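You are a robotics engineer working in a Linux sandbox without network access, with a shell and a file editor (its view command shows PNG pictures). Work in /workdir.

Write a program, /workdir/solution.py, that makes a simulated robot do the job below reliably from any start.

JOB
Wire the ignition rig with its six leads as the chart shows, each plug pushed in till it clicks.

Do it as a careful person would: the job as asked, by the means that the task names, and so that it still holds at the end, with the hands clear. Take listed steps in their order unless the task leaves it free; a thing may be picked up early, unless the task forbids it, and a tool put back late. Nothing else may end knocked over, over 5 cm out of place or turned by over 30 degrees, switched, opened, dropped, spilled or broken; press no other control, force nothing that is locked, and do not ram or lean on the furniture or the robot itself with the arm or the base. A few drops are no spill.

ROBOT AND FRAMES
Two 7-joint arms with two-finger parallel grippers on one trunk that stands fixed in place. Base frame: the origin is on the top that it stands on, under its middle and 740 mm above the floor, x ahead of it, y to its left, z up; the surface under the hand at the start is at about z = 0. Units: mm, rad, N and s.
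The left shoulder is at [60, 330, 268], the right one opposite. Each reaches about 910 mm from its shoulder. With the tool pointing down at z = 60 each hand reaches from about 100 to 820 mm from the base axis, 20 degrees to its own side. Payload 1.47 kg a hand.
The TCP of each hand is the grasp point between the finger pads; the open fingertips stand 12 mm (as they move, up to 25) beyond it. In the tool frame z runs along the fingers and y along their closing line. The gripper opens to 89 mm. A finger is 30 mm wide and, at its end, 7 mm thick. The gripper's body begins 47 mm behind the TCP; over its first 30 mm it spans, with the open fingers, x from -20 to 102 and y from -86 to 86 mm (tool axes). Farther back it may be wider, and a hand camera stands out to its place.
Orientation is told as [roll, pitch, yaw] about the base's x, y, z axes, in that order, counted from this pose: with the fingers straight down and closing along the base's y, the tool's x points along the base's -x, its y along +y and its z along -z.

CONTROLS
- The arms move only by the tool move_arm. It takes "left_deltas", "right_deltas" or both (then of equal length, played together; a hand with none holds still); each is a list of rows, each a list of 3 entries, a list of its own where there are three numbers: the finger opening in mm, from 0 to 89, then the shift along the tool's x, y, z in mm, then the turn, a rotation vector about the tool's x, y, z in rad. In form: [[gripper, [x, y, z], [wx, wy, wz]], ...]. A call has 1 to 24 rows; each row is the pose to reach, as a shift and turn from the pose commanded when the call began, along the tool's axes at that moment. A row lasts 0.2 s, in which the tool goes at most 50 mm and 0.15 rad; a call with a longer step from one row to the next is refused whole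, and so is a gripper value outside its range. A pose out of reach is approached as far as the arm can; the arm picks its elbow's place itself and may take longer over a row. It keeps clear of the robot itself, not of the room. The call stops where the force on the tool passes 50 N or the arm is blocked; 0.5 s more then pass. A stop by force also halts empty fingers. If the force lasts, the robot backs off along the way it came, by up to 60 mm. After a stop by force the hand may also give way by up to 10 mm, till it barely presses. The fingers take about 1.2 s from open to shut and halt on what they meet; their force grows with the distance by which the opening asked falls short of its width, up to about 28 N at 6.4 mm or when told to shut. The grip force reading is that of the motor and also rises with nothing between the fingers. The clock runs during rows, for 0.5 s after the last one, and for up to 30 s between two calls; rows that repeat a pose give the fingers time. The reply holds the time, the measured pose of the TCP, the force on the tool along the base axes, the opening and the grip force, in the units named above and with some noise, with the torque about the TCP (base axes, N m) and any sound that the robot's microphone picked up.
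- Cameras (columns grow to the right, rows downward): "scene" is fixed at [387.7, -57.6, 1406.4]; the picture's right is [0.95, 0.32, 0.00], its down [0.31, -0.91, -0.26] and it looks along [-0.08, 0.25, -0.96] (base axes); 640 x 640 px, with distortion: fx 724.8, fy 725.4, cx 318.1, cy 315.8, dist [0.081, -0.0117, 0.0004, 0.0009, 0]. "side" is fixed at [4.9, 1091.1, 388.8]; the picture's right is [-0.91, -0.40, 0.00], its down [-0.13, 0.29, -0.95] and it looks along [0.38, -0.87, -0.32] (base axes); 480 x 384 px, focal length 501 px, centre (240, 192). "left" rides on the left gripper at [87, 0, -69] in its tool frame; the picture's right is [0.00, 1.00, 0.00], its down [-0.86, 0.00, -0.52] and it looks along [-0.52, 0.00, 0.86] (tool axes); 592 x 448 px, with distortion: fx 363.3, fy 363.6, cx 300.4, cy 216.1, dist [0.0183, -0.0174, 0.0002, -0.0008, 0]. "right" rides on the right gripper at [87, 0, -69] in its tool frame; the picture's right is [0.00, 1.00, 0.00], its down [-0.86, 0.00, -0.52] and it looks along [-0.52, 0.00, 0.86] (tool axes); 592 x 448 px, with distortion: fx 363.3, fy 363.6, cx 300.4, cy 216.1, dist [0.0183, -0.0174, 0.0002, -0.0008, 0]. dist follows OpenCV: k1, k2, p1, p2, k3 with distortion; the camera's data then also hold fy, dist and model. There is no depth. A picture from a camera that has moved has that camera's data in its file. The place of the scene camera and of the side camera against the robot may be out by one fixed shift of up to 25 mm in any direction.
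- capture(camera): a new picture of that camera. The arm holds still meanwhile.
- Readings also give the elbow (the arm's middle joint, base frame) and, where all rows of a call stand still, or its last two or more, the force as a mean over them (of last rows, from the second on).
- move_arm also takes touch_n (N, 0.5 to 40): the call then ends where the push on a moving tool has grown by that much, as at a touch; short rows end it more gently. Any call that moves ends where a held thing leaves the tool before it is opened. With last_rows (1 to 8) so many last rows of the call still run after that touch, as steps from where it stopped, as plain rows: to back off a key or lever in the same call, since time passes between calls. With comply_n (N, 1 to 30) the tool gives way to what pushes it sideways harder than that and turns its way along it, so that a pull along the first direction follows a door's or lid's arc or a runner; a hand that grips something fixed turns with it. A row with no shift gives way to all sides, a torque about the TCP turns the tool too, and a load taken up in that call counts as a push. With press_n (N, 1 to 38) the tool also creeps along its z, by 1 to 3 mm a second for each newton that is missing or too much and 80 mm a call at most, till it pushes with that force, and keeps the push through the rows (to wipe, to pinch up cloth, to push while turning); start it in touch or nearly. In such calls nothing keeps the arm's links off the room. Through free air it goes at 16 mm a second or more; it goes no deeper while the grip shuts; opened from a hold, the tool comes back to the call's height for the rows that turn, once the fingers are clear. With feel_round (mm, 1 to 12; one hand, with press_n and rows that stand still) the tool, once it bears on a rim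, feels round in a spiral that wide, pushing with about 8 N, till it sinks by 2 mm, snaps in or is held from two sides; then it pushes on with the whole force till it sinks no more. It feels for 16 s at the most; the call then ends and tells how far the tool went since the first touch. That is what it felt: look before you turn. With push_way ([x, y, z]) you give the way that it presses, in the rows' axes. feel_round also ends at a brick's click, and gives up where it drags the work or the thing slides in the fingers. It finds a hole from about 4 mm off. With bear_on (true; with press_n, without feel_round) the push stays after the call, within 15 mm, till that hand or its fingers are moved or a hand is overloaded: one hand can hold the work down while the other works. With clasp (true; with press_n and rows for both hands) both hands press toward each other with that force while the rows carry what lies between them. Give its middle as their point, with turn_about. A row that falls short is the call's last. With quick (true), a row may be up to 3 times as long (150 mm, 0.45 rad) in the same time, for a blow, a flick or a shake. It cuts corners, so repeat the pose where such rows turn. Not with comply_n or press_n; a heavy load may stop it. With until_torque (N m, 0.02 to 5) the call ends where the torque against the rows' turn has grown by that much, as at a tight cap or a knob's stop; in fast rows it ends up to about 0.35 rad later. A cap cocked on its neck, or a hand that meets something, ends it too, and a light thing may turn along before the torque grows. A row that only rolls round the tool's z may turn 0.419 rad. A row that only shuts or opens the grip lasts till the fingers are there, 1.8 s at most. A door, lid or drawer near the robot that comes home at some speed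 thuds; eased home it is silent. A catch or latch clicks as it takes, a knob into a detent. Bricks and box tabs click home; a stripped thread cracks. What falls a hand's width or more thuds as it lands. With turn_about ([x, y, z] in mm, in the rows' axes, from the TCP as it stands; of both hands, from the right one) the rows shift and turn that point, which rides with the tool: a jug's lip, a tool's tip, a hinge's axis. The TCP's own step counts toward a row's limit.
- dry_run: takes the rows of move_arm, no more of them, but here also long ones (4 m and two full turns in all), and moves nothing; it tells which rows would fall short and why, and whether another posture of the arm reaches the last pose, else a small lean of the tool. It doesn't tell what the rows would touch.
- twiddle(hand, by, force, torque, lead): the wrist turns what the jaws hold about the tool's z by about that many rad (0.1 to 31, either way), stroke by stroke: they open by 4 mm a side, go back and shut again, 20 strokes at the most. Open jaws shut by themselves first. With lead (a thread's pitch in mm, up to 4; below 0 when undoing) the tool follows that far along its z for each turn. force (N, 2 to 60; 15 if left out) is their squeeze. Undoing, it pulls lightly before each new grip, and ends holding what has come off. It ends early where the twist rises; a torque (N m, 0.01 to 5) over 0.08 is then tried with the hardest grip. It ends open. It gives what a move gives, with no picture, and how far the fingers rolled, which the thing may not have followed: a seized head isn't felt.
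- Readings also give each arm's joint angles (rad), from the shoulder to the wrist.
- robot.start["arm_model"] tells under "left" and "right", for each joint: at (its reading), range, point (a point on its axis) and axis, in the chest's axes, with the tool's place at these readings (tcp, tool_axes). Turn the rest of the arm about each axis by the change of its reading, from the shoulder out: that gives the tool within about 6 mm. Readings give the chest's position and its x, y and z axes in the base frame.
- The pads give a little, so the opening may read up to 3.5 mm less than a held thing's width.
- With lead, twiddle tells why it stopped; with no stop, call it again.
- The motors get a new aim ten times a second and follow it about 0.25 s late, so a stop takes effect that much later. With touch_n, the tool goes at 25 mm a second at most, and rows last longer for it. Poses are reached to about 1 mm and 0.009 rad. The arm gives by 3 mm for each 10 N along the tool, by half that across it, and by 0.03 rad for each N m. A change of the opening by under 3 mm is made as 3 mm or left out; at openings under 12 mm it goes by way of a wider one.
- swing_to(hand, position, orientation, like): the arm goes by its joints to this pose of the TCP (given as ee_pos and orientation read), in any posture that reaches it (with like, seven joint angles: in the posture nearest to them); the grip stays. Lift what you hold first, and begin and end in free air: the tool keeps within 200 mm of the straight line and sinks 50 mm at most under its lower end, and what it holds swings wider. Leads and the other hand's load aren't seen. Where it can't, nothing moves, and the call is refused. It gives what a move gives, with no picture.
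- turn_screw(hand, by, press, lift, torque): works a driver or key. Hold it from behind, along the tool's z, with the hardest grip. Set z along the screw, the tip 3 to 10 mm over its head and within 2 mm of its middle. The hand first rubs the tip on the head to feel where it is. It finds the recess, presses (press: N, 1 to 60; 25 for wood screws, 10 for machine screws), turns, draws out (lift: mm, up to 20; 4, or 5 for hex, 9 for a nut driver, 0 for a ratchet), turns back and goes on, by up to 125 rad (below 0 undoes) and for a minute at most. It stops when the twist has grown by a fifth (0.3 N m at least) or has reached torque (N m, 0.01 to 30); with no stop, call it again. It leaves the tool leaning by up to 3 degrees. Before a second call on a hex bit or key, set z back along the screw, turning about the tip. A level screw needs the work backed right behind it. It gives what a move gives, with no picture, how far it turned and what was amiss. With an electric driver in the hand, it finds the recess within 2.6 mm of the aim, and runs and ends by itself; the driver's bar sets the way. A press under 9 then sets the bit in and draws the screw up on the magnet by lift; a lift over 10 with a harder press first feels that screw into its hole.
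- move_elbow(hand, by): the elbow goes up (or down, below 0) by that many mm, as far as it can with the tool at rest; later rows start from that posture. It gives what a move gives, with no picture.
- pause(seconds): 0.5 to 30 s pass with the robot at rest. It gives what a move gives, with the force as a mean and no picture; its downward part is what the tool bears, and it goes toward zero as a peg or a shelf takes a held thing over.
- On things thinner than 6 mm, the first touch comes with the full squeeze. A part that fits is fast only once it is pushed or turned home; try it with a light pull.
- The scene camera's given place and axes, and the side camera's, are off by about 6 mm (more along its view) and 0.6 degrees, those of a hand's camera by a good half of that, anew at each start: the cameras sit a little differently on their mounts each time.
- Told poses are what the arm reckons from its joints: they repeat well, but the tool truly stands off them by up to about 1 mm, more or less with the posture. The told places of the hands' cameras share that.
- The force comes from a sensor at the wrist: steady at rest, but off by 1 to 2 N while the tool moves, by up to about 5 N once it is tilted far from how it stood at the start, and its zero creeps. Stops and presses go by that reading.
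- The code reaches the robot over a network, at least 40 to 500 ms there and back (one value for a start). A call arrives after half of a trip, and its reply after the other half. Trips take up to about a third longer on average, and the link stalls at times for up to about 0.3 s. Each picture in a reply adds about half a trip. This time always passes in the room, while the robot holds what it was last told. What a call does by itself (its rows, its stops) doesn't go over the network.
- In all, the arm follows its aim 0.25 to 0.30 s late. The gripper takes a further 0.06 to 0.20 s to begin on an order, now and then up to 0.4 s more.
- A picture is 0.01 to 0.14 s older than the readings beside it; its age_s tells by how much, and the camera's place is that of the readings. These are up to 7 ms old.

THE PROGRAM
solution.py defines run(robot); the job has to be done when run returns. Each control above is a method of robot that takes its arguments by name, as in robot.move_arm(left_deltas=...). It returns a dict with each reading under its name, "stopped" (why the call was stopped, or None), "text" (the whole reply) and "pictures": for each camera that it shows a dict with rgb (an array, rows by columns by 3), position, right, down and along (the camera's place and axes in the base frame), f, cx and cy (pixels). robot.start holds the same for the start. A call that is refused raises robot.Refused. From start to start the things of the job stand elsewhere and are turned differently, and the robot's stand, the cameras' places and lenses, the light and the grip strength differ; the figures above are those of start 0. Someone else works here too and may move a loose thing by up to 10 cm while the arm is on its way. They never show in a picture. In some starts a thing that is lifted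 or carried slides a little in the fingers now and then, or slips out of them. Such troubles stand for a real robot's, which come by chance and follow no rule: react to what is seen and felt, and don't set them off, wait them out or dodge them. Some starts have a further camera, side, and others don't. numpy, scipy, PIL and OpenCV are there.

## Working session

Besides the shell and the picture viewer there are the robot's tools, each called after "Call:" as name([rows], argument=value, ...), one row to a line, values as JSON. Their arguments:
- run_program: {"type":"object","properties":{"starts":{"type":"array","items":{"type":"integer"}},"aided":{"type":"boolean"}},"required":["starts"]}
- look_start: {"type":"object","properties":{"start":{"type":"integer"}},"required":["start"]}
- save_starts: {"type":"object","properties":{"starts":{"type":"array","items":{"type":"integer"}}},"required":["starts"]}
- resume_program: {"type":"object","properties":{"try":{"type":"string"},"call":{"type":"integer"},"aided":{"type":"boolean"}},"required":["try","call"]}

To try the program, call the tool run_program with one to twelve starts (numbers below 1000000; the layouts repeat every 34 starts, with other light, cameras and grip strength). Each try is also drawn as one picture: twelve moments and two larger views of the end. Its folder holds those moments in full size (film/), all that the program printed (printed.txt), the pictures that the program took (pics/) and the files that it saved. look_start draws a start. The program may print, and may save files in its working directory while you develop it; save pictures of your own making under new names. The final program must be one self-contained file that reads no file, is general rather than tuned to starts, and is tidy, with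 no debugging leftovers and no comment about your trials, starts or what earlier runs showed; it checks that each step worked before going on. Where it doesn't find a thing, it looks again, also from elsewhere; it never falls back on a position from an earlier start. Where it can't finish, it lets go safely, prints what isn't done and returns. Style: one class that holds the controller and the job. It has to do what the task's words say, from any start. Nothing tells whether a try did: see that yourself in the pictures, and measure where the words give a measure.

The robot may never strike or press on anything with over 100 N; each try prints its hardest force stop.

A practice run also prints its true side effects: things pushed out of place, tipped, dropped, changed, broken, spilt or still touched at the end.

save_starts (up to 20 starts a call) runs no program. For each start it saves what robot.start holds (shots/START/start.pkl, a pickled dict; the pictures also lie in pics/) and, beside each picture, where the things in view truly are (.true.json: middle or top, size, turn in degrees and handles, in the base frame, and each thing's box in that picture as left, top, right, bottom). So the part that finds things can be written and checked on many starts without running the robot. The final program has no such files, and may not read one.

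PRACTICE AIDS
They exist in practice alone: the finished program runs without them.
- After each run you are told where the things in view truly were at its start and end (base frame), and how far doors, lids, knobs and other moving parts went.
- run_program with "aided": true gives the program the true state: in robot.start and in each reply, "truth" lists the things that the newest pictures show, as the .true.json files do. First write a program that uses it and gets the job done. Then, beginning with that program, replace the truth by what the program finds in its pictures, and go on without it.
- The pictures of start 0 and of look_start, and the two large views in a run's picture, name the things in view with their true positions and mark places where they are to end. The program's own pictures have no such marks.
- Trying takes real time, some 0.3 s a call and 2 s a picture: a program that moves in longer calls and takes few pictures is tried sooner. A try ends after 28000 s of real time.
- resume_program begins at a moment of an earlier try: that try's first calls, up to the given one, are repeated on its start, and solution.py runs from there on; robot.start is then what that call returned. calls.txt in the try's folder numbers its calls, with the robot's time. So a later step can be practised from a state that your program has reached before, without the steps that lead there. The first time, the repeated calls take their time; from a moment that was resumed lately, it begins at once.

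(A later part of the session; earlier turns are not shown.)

```bash
cd /workdir; ls; wc -l src/*.py; cat src/p0_head.py
```

```text
ba0.py
base.py
build.py
camu.py
dev.py
e1.py
e2.py
e3.py
e4.py
ed.py
exp.py
exp_base.py
exp_resume.py
kin.py
lint.py
mont.py
pics
rigs.pkl
runs
shot.py
shots
show.py
solution.py
src
src_009
src_010
src_012
src_017
src_run_resume.py
start0
t_ba.py
t_ba2.py
t_call.py
t_ch.py
t_ch2.py
t_ch3.py
t_col.py
t_cord.py
t_dim.py
t_emp.py
t_f.py
t_fit.py
t_h.py
t_hand.py
t_ik.py
t_loops.py
t_mast.py
t_mem.py
t_np.py
t_own.py
t_park.py
t_peak.py
t_plan.py
t_plug.py
t_press.py
t_rig.py
t_rise.py
t_short.py
t_snap.py
t_sp.py
t_spring.py
t_tr.py
t_trap.py
t_w.py
t_why.py
v
    80 src/p0_head.py
   118 src/p1_core.py
   116 src/p2a_rig.py
    91 src/p2b_chart.py
   242 src/p3_plugs.py
    67 src/p4_cords.py
   288 src/p5_arms.py
   150 src/p6_look.py
   297 src/p7_plan.py
   373 src/p8_hand.py
   125 src/p9_job.py
     4 src/run.py
  1951 total
"""Wires the ignition rig as its chart shows.

Lengths are in mm, angles in rad, forces in N. The rig's frame has X toward the
chart, Y toward the battery and z up from the table.
"""
import itertools
from types import SimpleNamespace as Item

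import cv2
import numpy as np
from scipy.optimize import least_squares
from scipy.spatial.transform import Rotation

HANDS = ("left", "right")
UP = np.array([0.0, 0.0, 1.0])
TOOL_AT_REST = np.diag([-1.0, 1.0, -1.0])
CAMERA_IN_TOOL = np.array([87.0, 0.0, -69.0])
CAMERA_AXES = Rotation.from_matrix([[0, 1, 0], [-0.856, 0, -0.518], [-0.518, 0, 0.856]]).as_matrix()
FINGER_END, FINGER_HALF = 25.2, 15.0
WIDE_OPEN, TAKE_OPEN, LEAVE_OPEN, BOOT_OPEN = 89.0, 25.0, 19.0, 7.5

# The hand as boxes in the tool's frame: x from and to, half width in y, z from and to,
# whether it widens with the fingers, and the gap that it should keep from things.
HAND_BOXES = np.array([
    (-15, 15, 7, 8, FINGER_END, 1, 0.7), (-15, 15, 12, -14, 8, 1, 1.5), (-15, 15, 18, -25, -14, 1, 2.5),
    (-18, 18, 48, -48, -25, 1, 4), (-21, 28, 56, -80, -48, 0, 5), (-38, 38, 54, -185, -80, 0, 5),
    (-55, -31, 17, -118, -83, 0, 5), (71, 108, 15, -99, -66, 0, 5), (37, 88, 15, -126, -92, 0, 5)])
# The same more coarsely, as balls: x, y, z, radius, and which way it goes as the fingers open.
HAND_BALLS = np.array(
    [(x, 4 * s, 15, 12, s) for x in (-7, 7) for s in (-1, 1)]
    + [(0, y * s, z, r, s) for y, z, r in ((5, -6, 17), (24, -35, 26)) for s in (-1, 1)]
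    + [(2, y * s, z, r, 0) for y, z, r in ((28, -68, 33), (18, -108, 45)) for s in (-1, 1)]
    + [(0, 0, -152, 52, 0), (-43, 0, -100, 26, 0), (90, 0, -83, 25, 0), (55, 0, -110, 22, 0)])
# The mast between the arms, as rods: two ends and a radius.
MAST = (((0, 0, 0), (0, 0, 50), 55), ((-100, 0, 105), (52, 0, 105), 36), ((0, 0, 115), (-270, 0, 1100), 26))
FOLDED = np.array([0.0, -0.55, 0.0, 1.85, 0.0, 1.8, 0.0])
PARKED = np.array([0.0, -0.95, 0.0, 2.15, 0.0, 1.95, 0.0])

# The rig: sockets (X, Y), all with their mouths at one height.
MOUTH_Z = 41.0
SOCKETS = {
    "A": (19, 150), "B": (19, 50), "C": (19, -50), "D": (19, -150),
    "3V": (-57, 70), "1": (-57, 42), "2": (-57, 14), "3": (-57, -14),
    "4": (-57, -42), "SW": (-57, -70),
    "battery": (-48, 157.5), "switch": (-48, -157.5),
}
CYLINDER_X, CYLINDER_Z = 73.0, 44.0
LABEL_X = -80.0
SCREW = (106.0, 196.0, 11.0)
BOARD, BOARD_Z = (114.0, 204.0), 11.0
# The bench's uprights and header board stand behind this X.
BACK_X = 345.0

# The chart: places on its sheet, to the right of its middle and up from its foot.
CHART_SIZE = (420.0, 300.0)
CHART_STRIP = {"1": -51.0, "2": -17.0, "3": 17.0, "4": 51.0}
CHART_POSTS = {"A": -141.0, "B": -47.0, "C": 47.0, "D": 141.0}

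# A plug, along its axis from the front face of its body toward the pin.
PLUG_RADIUS, CORNER_RADIUS, BODY_LENGTH, BOOT_END = 6.5, 7.03, 28.0, 36.8
PIN_LENGTH = {"orange": 14.0, "red": 9.0, "blue": 9.0}
PLUG_COUNT = {"orange": 8, "red": 2, "blue": 2}
CORD_LENGTH, CORD_STEP = 338.0, 6.0
HIGHEST_CARRY, DRAG_HEIGHT, CLEAR_HEIGHT = 170.0, 250.0, 240.0
# Angles in degrees at which the fingers may lie to a plug, and how little each is liked.
SLANTS = {35: 0, 45: 0.3, 55: 0.8, -45: 1.0, -55: 1.0, -65: 1.3, -75: 2.0}
SHIFT_SLANTS = {90: 0, -90: 0, 70: 0.2, -70: 0.2, 50: 0.4, -55: 0.4, 35: 0.6}
# A plug is home if it stands less than this over its socket's mouth; a cord under it holds it up to that high.
HOME_WITHIN, CORD_UNDER = 1.3, 3.3
# The radius of the circles in which a plug comes down to its socket, one try after another.
SPIRALS = (0, 0, 16, 0, 24, 0, 0)
# The ways in which the pin sweeps a socket clear, in degrees from the way to the rig's middle.
SWEEPS = (0, 90, -90, 45, -45, 180, 135, -135)
# How the hand tries to get out of a cord, one try after another: along and across the fingers' plane, and a turn.
ESCAPES = ((0, 0, 0), (-40, 0, 0), (0, 40, 0), (0, -40, 0), (0, 0, 1.2), (0, 0, -1.2), (40, 0, 0))
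# Where the pin feels for a hole, one try after another: along and across the fingers' plane.
PROBES = ((0, 0), (-2.2, 0), (2.2, 0), (0, 2), (0, -2), (-4.4, 0), (4.4, 0),
          (-2.2, 2), (2.2, -2), (-2.2, -2), (2.2, 2))
# The robot's time after which no further plug is taken, in s.
TIME_LIMIT = 7000
```

```bash
cd /workdir; cat src/p8_hand.py
```

```text
    # ------------------------------------------------- taking and plugging in

    def plug_in_hand(self, hand, hold):
        """The front and the frame of the held plug, as the hand stands now."""
        position, tool = self.pose(hand)
        frame = tool @ hold.tool.T
        return position - frame @ hold.tcp, frame

    def goal_frame(self, plan, hold):
        """The held plug's frame at the plan's goal."""
        return self.tipped(hold.frame, plan.goal, plan.twist, 1.0)

    def get_ready(self, plans):
        """Takes a hand to the start of the best plan that the robot can follow, and returns that plan."""
        plans, trips = sorted(plans, key=lambda plan: plan.cost), 0
        while plans and trips < 6:
            hand, hold, q = plans[0].hand, plans[0].hold, plans[0].q
            alike = [plan for plan in plans if plan.hand == hand and plan.hold is hold and abs(plan.q - q).max() < 0.3]
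            plans = [plan for plan in plans if not self.holds(alike, plan)]
            plan = alike[0]; self.note("plan", hand, plan.plug.colour, self.to_rig(plan.plug.front).round(), "to", plan.goal.socket or self.to_rig(plan.goal.front).round(), "slant %.0f lean %.0f twist %.0f back %.0f height %.0f cost %.1f (hold %.1f)" % (*np.degrees([hold.slant, np.arcsin(hold.frame[2, 2]), plan.twist]), hold.back, plan.goal.height, plan.cost, hold.cost))  #DBG
            if not self.use(hand) or not (self.calibrated(hand) or self.calibrate([hand])):
                trips += 1
                continue
            if self.opening[hand] != hold.opening:
                self.grip(hand, hold.opening)
            arrived = self.travel(hand, q, self.approach(hold, 100))
            trips += 1 if arrived else 0.4
            for plan in alike if arrived else ():
                path = [self.approach(hold, distance) for distance in (50, 0, 40)]
                path += list(zip(*self.carry(hold, plan.goal, plan.twist, 12)))
                if self.in_reach(hand, path + list(zip(*self.visit(hold, plan.goal, plan.twist)))):
                    return plan
        return None

    def close_on(self, plan):
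        """Goes down to a plug, looking at it again on the way, and shuts the fingers on it.

        Returns the hold as it came out, or None."""
        hand, plug, hold = plan.hand, plan.plug, plan.hold
        views = [self.capture(hand)]
        for distance in (45, 14):
            if self.move(hand, self.approach(hold, distance), step=15, touch_n=8):
                return None
            if not hold.on_cord:
                views.append(self.capture(hand))
                seen = self.settled(views, self.fit_plug(views, plug.colour, plug.front, plug.axis, trust=(3, 0.15)))
                self.note("   seen", distance, (seen.front - plug.front) @ hold.frame, np.degrees(seen.axis @ hold.frame[:, 1:]), "support %.2f" % seen.support, seen.views, "pic", self.shots)  #DBG
                if seen.support < 0.45 or np.linalg.norm(seen.front - plan.plug.front) > 8:
                    return None
                plug, hold = seen, self.hold_on(seen, hold.slant, hold.frame[:, 1], hold.back)
        self.move(hand, self.approach(hold, 14))
        self.move(hand, self.approach(hold, 0), step=2.5, touch_n=5)
        self.note("   at plug", self.pose(hand)[0] - self.approach(hold, 0)[0], self.force(hand))  #DBG
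        position = self.pose(hand)[0]
        if np.linalg.norm(position - self.approach(hold, 0)[0]) > 3:
            return None
        hold.tcp = (position - hold.front) @ hold.frame * [1, 1, 0]
        self.grip(hand, 0.0)
        self.note("   width", self.state[hand + "_gripper_width"], self.state[hand + "_grasp_force"])  #DBG
        return hold if self.gripping(hand, hold) else None

    def gripping(self, hand, hold):
        low, high = (1.5, 7) if hold.on_cord else (10.5, 15.5)
        return low < self.state[hand + "_gripper_width"] < high

    def see_hold(self, hand, hold, colour):
        """A picture of the held plug, with how far it shows the pin's tip from its reckoned place.

        If the plug has plainly slid in the fingers, the hold is set to match."""
        view, pin = self.capture(hand), PIN_LENGTH[colour]
        front, frame = self.plug_in_hand(hand, hold)
        # The width between the fingers tells whether they lie on flats or on corners of the plug.
        roll = np.pi / 8 - np.arccos(np.clip(self.state[hand + "_gripper_width"] / (2 * CORNER_RADIUS), 0.93, 1))
        axis, flat = frame[:, 0], self.turn(roll * frame[:, 0]) @ frame[:, 2]
        still = self.fit_plug([view], colour, front, axis, flat, (0.5, 0.02))
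        slid = max((self.fit_plug([view], colour, front + slide * axis, axis, flat, (3, 0.2)) for slide in (0, 4, -4)),
                   key=lambda fit: fit.support - 0.02 * np.linalg.norm(fit.front - front))
        miss, slide = (fit.front - front + pin * (fit.axis - axis) for fit in (still, slid))
        T = [t for t in self.truth if "plug" in t["name"]]; c = front + frame[:, 0] * (PIN_LENGTH[colour] - BOOT_END) / 2; T = [t for t in T if np.linalg.norm(t["centre"] - c) < 15]  #DBG
        self.note("   in hand", miss @ frame, "%.2f" % still.support, slide @ frame, np.degrees(slid.axis @ frame[:, 1:]).round(), "%.2f" % slid.support, self.state[hand + "_gripper_width"], "pic", self.shots, *[("truth", (t["centre"] - c) @ frame, t.get("tilt")) for t in T])  #DBG
        import pickle; pickle.dump((view.name, front, frame, colour, self.mount, self.rig, T), open("hand_%03d.pkl" % self.shots, "wb"))  #DBG
        view.miss = miss * (still.support > 0.5)
        if slid.support > max(0.6, still.support + 0.03) and np.linalg.norm(slide) > 3.5:
            position, tool = self.pose(hand)
            frame = self.turn(np.cross(axis, slid.axis)) @ frame
            hold.tool, hold.tcp, view.miss = frame.T @ tool, (position - slid.front) @ frame, np.zeros(3)
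            self.note("   SLID")  #DBG
        return view

    def sight_socket(self, views, socket):
        """A socket's mouth as the marks round it place it in these pictures."""
        marks = [mark for mark in self.rig_marks().values()
                 if np.hypot(*np.subtract(mark[0][:2], SOCKETS[socket])) < 70]
        found = [(view, self.from_rig(mark[0]), self.find_mark(view, mark, 4)) for view in views for mark in marks]
        found = [sighting for sighting in found if sighting[2] is not None]

        def misses(shift):
            errors = [self.project(view, place + shift) - pixel for view, place, pixel in found]
            return np.concatenate(errors + [shift / 1.2])

        fit = least_squares(misses, np.zeros(3), loss="cauchy")
        self.note("   socket", fit.x, len(found))  #DBG
        return self.mouth(socket) + fit.x

    def rise(self, views, mouth, colour):
        """How high over a socket's mouth these pictures show a plug's body; nan if they can't tell."""
        views = [view for view in views if self.unit(self.placed(view)[0] - mouth)[2] < 0.85]
        if not views:
            return np.nan
        fits = [self.fit_plug(views, colour, mouth + height * UP, -UP, trust=(4, 0.02),
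                              bounds=lambda front, axis: 3 * (front - mouth)[:2]) for height in (0, 3, 7, 12)]
        fit = max(fits, key=lambda fit: fit.support - 0.01 * abs(fit.front - mouth)[2])
        self.note("   rise", fit.front - mouth, "%.2f" % fit.support, fit.views, "pic", getattr(self, "shots", 0), [(t["centre"] - mouth).round(1) for t in getattr(self, "truth", []) if "plug" in t["name"] and np.linalg.norm((t["centre"] - mouth)[:2]) < 8])  #DBG
        return fit.front[2] - mouth[2] if fit.support > 0.55 else np.nan

    def over(self, plan, hold, tips):
        """The hand's pose with the held plug upright and its pin's tip at this place, or at each of several."""
        return self.hand_at(hold, tips + PIN_LENGTH[plan.plug.colour] * UP, self.goal_frame(plan, hold))

    def room_at(self, plan, hold, tips):
        """Whether the upright plug, the hand and the arm have room with the pin's tip at each of these places."""
        hand, (positions, tool) = plan.hand, self.over(plan, hold, tips)
        tools = np.broadcast_to(tool, tips.shape + (3,))
        points, radii = solids = self.solids(plan.plug)
        cost = self.tightness(positions[..., None, :], tools[..., None, :, :], 2 * CORNER_RADIUS + 3, solids, ())
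        beside = np.linalg.norm(points[:, :2] - tips[..., None, :2], axis=-1) - radii
        free = ((beside > CORNER_RADIUS + 2) | (points[:, 2] + radii < tips[..., None, 2] - 0.2)).all(-1)
        q, reached = self.follow(hand, np.tile(self.joints(hand), free.shape + (1,)), positions, tools, 6)
        reached &= (self.joint_room(hand, q) > 0.03) & (self.clearance(hand, q, LEAVE_OPEN) > 5)
        return free & np.isfinite(cost) & reached

    def spiral(self, plan, hold, radius):
        """Takes the pin down toward its socket in circles, as wide as there is room for, so that
        cords which hang there slip off the plug's face."""
        rings = np.linspace(0, radius, 8)[:, None, None] * self.heading(np.arange(24) * np.pi / 4)
        tips = self.mouth(plan.goal.socket) + rings + np.outer(np.linspace(45, 8, 24), UP)
        widest = np.logical_and.accumulate(self.room_at(plan, hold, tips)[1:]).sum(0)
        self.note("   spiral", widest)  #DBG
        self.play(plan.hand, [self.over(plan, hold, tip) for tip in tips[widest, np.arange(24)]], touch_n=6)

    def sweep(self, plan, hold, turn):
        """Draws the pin low across its socket and well beyond, to take aside a cord that lies there.
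        The first turn goes toward the rig's middle, the later ones the other ways that are open."""
        hand, mouth, paths = plan.hand, self.mouth(plan.goal.socket), []
        inward = self.from_rig([-20, 0, 0]) - mouth
        for angle in np.arctan2(inward[1], inward[0]) + np.radians(SWEEPS):
            line = mouth + np.outer(np.arange(-18, 96, 6.0), self.heading(angle))
            tips = line[:, None] + np.outer([2, 4.5, 7], UP)
            free = self.room_at(plan, hold, tips)
            back, ahead = (np.logical_and.accumulate(part.any(1)).sum() for part in (free[2::-1], free[3:]))
            if back and ahead > 4:
                paths.append(tips[np.arange(len(tips)), free.argmax(1)][3 - back:3 + ahead])
        self.note("   SWEEP", turn, [(self.to_rig(path[-1]) - self.to_rig(mouth))[:2].round() for path in paths])  #DBG
        if paths:
            path, above = paths[turn % len(paths)], self.over(plan, hold, mouth + 55 * UP)
            start = self.over(plan, hold, path[0])
            self.move(hand, (start[0] + 43 * UP, start[1]), start, step=10, touch_n=5)
            if np.linalg.norm(self.pose(hand)[0] - start[0]) < 4:
                self.play(hand, [self.over(plan, hold, tip) for tip in path], touch_n=3)
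            self.shift(hand, UP * (above[0] - self.aim[hand][0]), step=10, touch_n=5)
            self.move(hand, above, step=15, touch_n=5)

    def come_down(self, plan, hold, radius):
        """Brings the pin down to just over its socket; returns the mouth as seen and the pin's error, or None."""
        hand, colour, socket = plan.hand, plan.plug.colour, plan.goal.socket
        views = [self.see_hold(hand, hold, colour)]
        for height in (45, 8):
            if radius and height < 45:
                self.spiral(plan, hold, radius)
            pose = self.over(plan, hold, self.mouth(socket) + height * UP)
            self.move(hand, pose, step=10, touch_n=6)
            if np.linalg.norm(self.pose(hand)[0] - pose[0]) > 6 or not self.gripping(hand, hold):
                return None
            views.append(self.see_hold(hand, hold, colour))
        return self.sight_socket(views, socket), views[-1].miss

    def press(self, hand, point, lowest, rest, limit):
        """Pushes a point of the hand, given in the tool's frame, down in steps till a click, the height lowest
        or the force limit; returns the force at each step. Since a cocked pin jams, the hand yields sideways
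        and turns with the torque about that point."""
        pushes, turned = [], np.zeros(3)
        while True:
            (force, torque), (position, tool) = self.load(hand) - rest, self.pose(hand)
            torque = (torque + np.cross(force, tool @ point) / 1000) * [1, 1, 0]
            pushes.append(force[2])
            self.note("   press", "%.1f" % ((position + tool @ point)[2] - lowest), force, (torque[:2] * 1000).round(), np.degrees(turned[:2]).round(1))  #DBG
            if "snap" in self.heard or force[2] > limit or (position + tool @ point)[2] < lowest or len(pushes) > 30:
                return np.array(pushes)
            spin = np.clip(turned + np.clip(0.35 * torque, -0.035, 0.035), -0.14, 0.14) - turned
            cocked = force[2] > 12 and np.linalg.norm(spin) > 0.02
            step = np.r_[np.clip(0.1 * force[:2], -0.6, 0.6), -0.3 if cocked else -1.5]
            position, tool = self.aim[hand]
            self.play(hand, 4 * [(position + step + (tool - self.turn(spin) @ tool) @ point, self.turn(spin) @ tool)])
            turned += spin

    def clicked_home(self, pushes):
        """Whether the plug clicked and gave way. With a cord under its face it may click, but stays hard."""
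        return "snap" in self.heard and pushes[-1] < min(pushes.max() - 1.5, 13.5)

    @staticmethod
    def pin_tip(plan, hold):
        """The tip of the held plug's pin in the tool's frame."""
        return ([PIN_LENGTH[plan.plug.colour], 0, 0] - hold.tcp) @ hold.tool

    def feel_hole(self, plan, hold, mouth):
        """Sets the pin down at one place after another till it sinks; returns the load at rest, or None."""
        hand, pin, frame = plan.hand, PIN_LENGTH[plan.plug.colour], self.goal_frame(plan, hold)

        def depth():
            return pin + mouth[2] - self.plug_in_hand(hand, hold)[0][2]

        for offset in PROBES:
            place = mouth + frame[:, 1:] @ offset
            self.move(hand, self.over(plan, hold, place + 3.5 * UP))
            rest = self.load(hand)
            self.move(hand, self.over(plan, hold, place + (1 - pin) * UP), step=1, touch_n=7)
            self.note("   probe", offset, "depth %.1f" % depth(), (self.force(hand) - rest[0]) @ frame)  #DBG
            if 1.2 < depth() < 3.7:
                self.press(hand, self.pin_tip(plan, hold), mouth[2] - 3.7, rest, 11.5)
            if not self.gripping(hand, hold):
                break
            if depth() > 3.3 or "snap" in self.heard:
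                return rest
            self.shift(hand, UP * (3.5 + depth()))
        return None

    def push_shoulder(self, plan, hold, front, rest):
        """Lets go of a plug that stands in its socket and pushes it till its front is at this place, with the
        fingers' corners on its shoulder, where they can't slide. Returns the force at each step."""
        hand, tool = plan.hand, self.goal_frame(plan, hold) @ hold.tool
        corner = np.array([np.sign(hold.slant) * FINGER_HALF, 0, FINGER_END])
        home = front + BODY_LENGTH * UP - tool @ corner
        self.grip(hand, LEAVE_OPEN)
        self.move(hand, (home + 12 * UP, tool), step=6, touch_n=6)
        self.grip(hand, BOOT_OPEN)
        self.move(hand, (home, tool), step=1, touch_n=10)
        self.note("   shoulder at %.1f" % (self.pose(hand)[0] - home)[2], self.state[hand + "_gripper_width"], self.force(hand) - rest[0])  #DBG
        pushes = self.press(hand, corner, front[2] + BODY_LENGTH - 3, rest, 26)
        self.move(hand, self.pose(hand))
        self.grip(hand, LEAVE_OPEN)
        return pushes

    def push_home(self, plan, hold, mouth, miss, last):
        """Finds the hole and pushes the plug in; tells whether it is home. If not, the hand holds it as before.
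        At the last try any click will do."""
        hand, colour, pin = plan.hand, plan.plug.colour, PIN_LENGTH[plan.plug.colour]
        self.heard = self.heard.replace("snap", "")
        rest = self.feel_hole(plan, hold, mouth - miss)
        if rest is None:
            return False
        pushes = self.press(hand, self.pin_tip(plan, hold), (mouth - miss)[2] - pin - 1, rest, 20)
        self.move(hand, self.pose(hand))
        if self.clicked_home(pushes):
            return True
        rise = self.rise([self.capture(hand)], mouth, colour)
        if "snap" in self.heard:
            return last or not rise > HOME_WITHIN
        offset, frame = self.plug_in_hand(hand, hold)[0] + miss - mouth, self.goal_frame(plan, hold)
        slid = rise > max(offset[2] + 2.5, CORD_UNDER)
        if not (HOME_WITHIN < rise < min(7.5, pin - 3.5) and (slid or last)):
            return False
        front = mouth - miss * [1, 1, 0] + frame[:, 2] * (offset @ frame[:, 2])
        if self.clicked_home(self.push_shoulder(plan, hold, front, rest)):
            return True
        rise = np.nan_to_num(self.rise([self.capture(hand)], mouth, colour))
        if "snap" in self.heard and (last or rise < HOME_WITHIN):
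            return True
        self.move(hand, self.hand_at(hold, front + max(rise, 1) * UP, frame), step=4, touch_n=5)
        self.grip(hand, 0.0)
        return False

    def plug_in(self, plan, hold):
        """Takes the held plug down into its socket; tells whether it clicked home.

        A cord between the plug and the socket keeps it from going home. So a plug that won't
        is drawn out again, sweeps the socket clear and comes down once more."""
        for turn, radius in enumerate(SPIRALS):
            if turn:
                self.sweep(plan, hold, turn - 1)
            sighted = self.come_down(plan, hold, radius)
            if sighted is None:
                break
            if self.push_home(plan, hold, *sighted, last=turn == len(SPIRALS) - 1):
                return True
            self.note("   AGAIN", "snap" in self.heard)  #DBG
            if not self.gripping(plan.hand, hold):
                break
            self.draw_out(plan.hand, PIN_LENGTH[plan.plug.colour] + 45)
        return False

    def draw_out(self, hand, height):
        """Lifts the held plug straight up. If it comes out of a socket, its pop is no cause for alarm."""
        heard = self.heard
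        self.shift(hand, height * UP, step=5)
        self.heard = heard

    def lay_down(self, plan, hold):
        """Lowers the held plug to its new place on the table; tells whether it got there."""
        position, tool = self.hand_at(hold, plan.goal.front, self.goal_frame(plan, hold))
        if not self.move(plan.hand, (position + 12 * UP, tool), step=10, touch_n=6):
            self.move(plan.hand, (position, tool), step=3, touch_n=4)
        return self.pose(plan.hand)[0][2] < position[2] + 15

    def way_up(self, hand):
        """The poses that lift the hand clear. It turns its fingers down as far as it can: cords slide off them."""
        position, tool = self.aim[hand]
        tipping = self.unit(np.cross(tool[:, 2], -UP)) * np.arccos(np.clip(-tool[2, 2], -1, 1))
        heights = np.maximum(position[2] + np.array([20, 40, 60]), [115, 145, CLEAR_HEIGHT])
        for share in (0.9, 0.5, 0.0):
            tools = [tool] + 2 * [self.turn(share * tipping) @ tool]
            ends = [self.aim[hand]] + [(np.r_[position[:2], z], axes) for z, axes in zip(heights, tools)]
            poses = [pose for start, end in zip(ends, ends[1:]) for pose in self.line(start, end, 10, 0.07)]
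            positions, tools = map(np.array, zip(*poses))
            _, room, gap = self.rehearse(hand, self.joints(hand)[None], positions[None], tools[None], LEAVE_OPEN)
            if room[0] > 0.03 and gap[0] > 2:
                break
        return poses

    def withdraw(self, hand):
        """Opens the fingers and takes the hand back along them and then up.

        Where a cord has caught on the hand, it sinks, moves or turns aside and tries again."""
        if self.opening[hand] != LEAVE_OPEN:
            self.grip(hand, LEAVE_OPEN)
        self.shift(hand, -30 * self.aim[hand][1][:, 2], step=10, touch_n=6)
        stop, (position, tool) = self.play(hand, self.way_up(hand), touch_n=4), self.aim[hand]
        place, side = np.r_[position[:2], max(position[2] - 60, 115)], self.unit(tool[:, 1] * [1, 1, 0])
        for along, across, spin in ESCAPES:
            if stop in (None, "fell short"):
                return
            self.note("   CAUGHT", along, across, spin, self.aim[hand][0])  #DBG
            aside = place + along * np.cross(side, UP) + across * side
            self.move(hand, (place, tool), (aside, self.turn(spin * UP) @ tool), step=10, touch_n=5)
            stop = self.play(hand, self.way_up(hand), touch_n=5)
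        if stop:
            self.play(hand, self.way_up(hand))

    def carry_out(self, plan):
        """Takes a plug to its goal, or else puts it back; returns the place to look at next."""
        hand, socket = plan.hand, plan.goal.socket
        hold = self.close_on(plan)
        if hold is None:
            self.failures.append(self.approach(plan.hold, 0))
            self.grip(hand, plan.hold.opening)
            self.move(hand, self.approach(plan.hold, 45), step=10, touch_n=6)
            self.withdraw(hand)
            return plan.plug.front
        self.seated.pop(socket, None)
        self.draw_out(hand, 20)
        way = [self.aim[hand], self.approach(hold, 40), *zip(*self.carry(hold, plan.goal, plan.twist, 12))]
        if plan.goal.detour:
            self.move(hand, *way, step=15, touch_n=7)
        done = not self.move(hand, *way[-1 if plan.goal.detour else 1:], step=15) and self.gripping(hand, hold)
        done = done and (self.plug_in(plan, hold) if socket else self.lay_down(plan, hold))
        self.note("RESULT", socket, bool(done), self.state[hand + "_gripper_width"])  #DBG
        if not done and self.gripping(hand, hold) and not self.opening[hand]:
            position, tool = self.aim[hand]
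            self.failures.append((position, tool))
            here = np.argmin([np.linalg.norm(position - place) + 100 * np.linalg.norm(tool - axes)
                              for place, axes in way])
            self.shift(hand, UP * max(way[here][0][2] - position[2], 0), step=10)
            if not self.move(hand, *way[here::-1], step=15):
                self.move(hand, self.approach(hold, 2), step=5, touch_n=4)
        place, fellow = self.pose(hand)[0], self.fellow(plan.plug)
        self.withdraw(hand)
        moved = (plan.plug, fellow) if plan.goal.detour else (plan.plug,)
        self.loose = [plug for plug in self.loose if not self.holds(moved, plug)]
        if done and socket:
            self.seated[socket] = Item(colour=plan.plug.colour, front=self.mouth(socket), axis=-UP, tail=plan.plug.tail)
        finished = done and socket and self.circuit[socket] in self.seated
        other = fellow.front if fellow and not finished else plan.plug.front
        return (place + (plan.goal.spot if plan.goal.detour else other)) / 2
```

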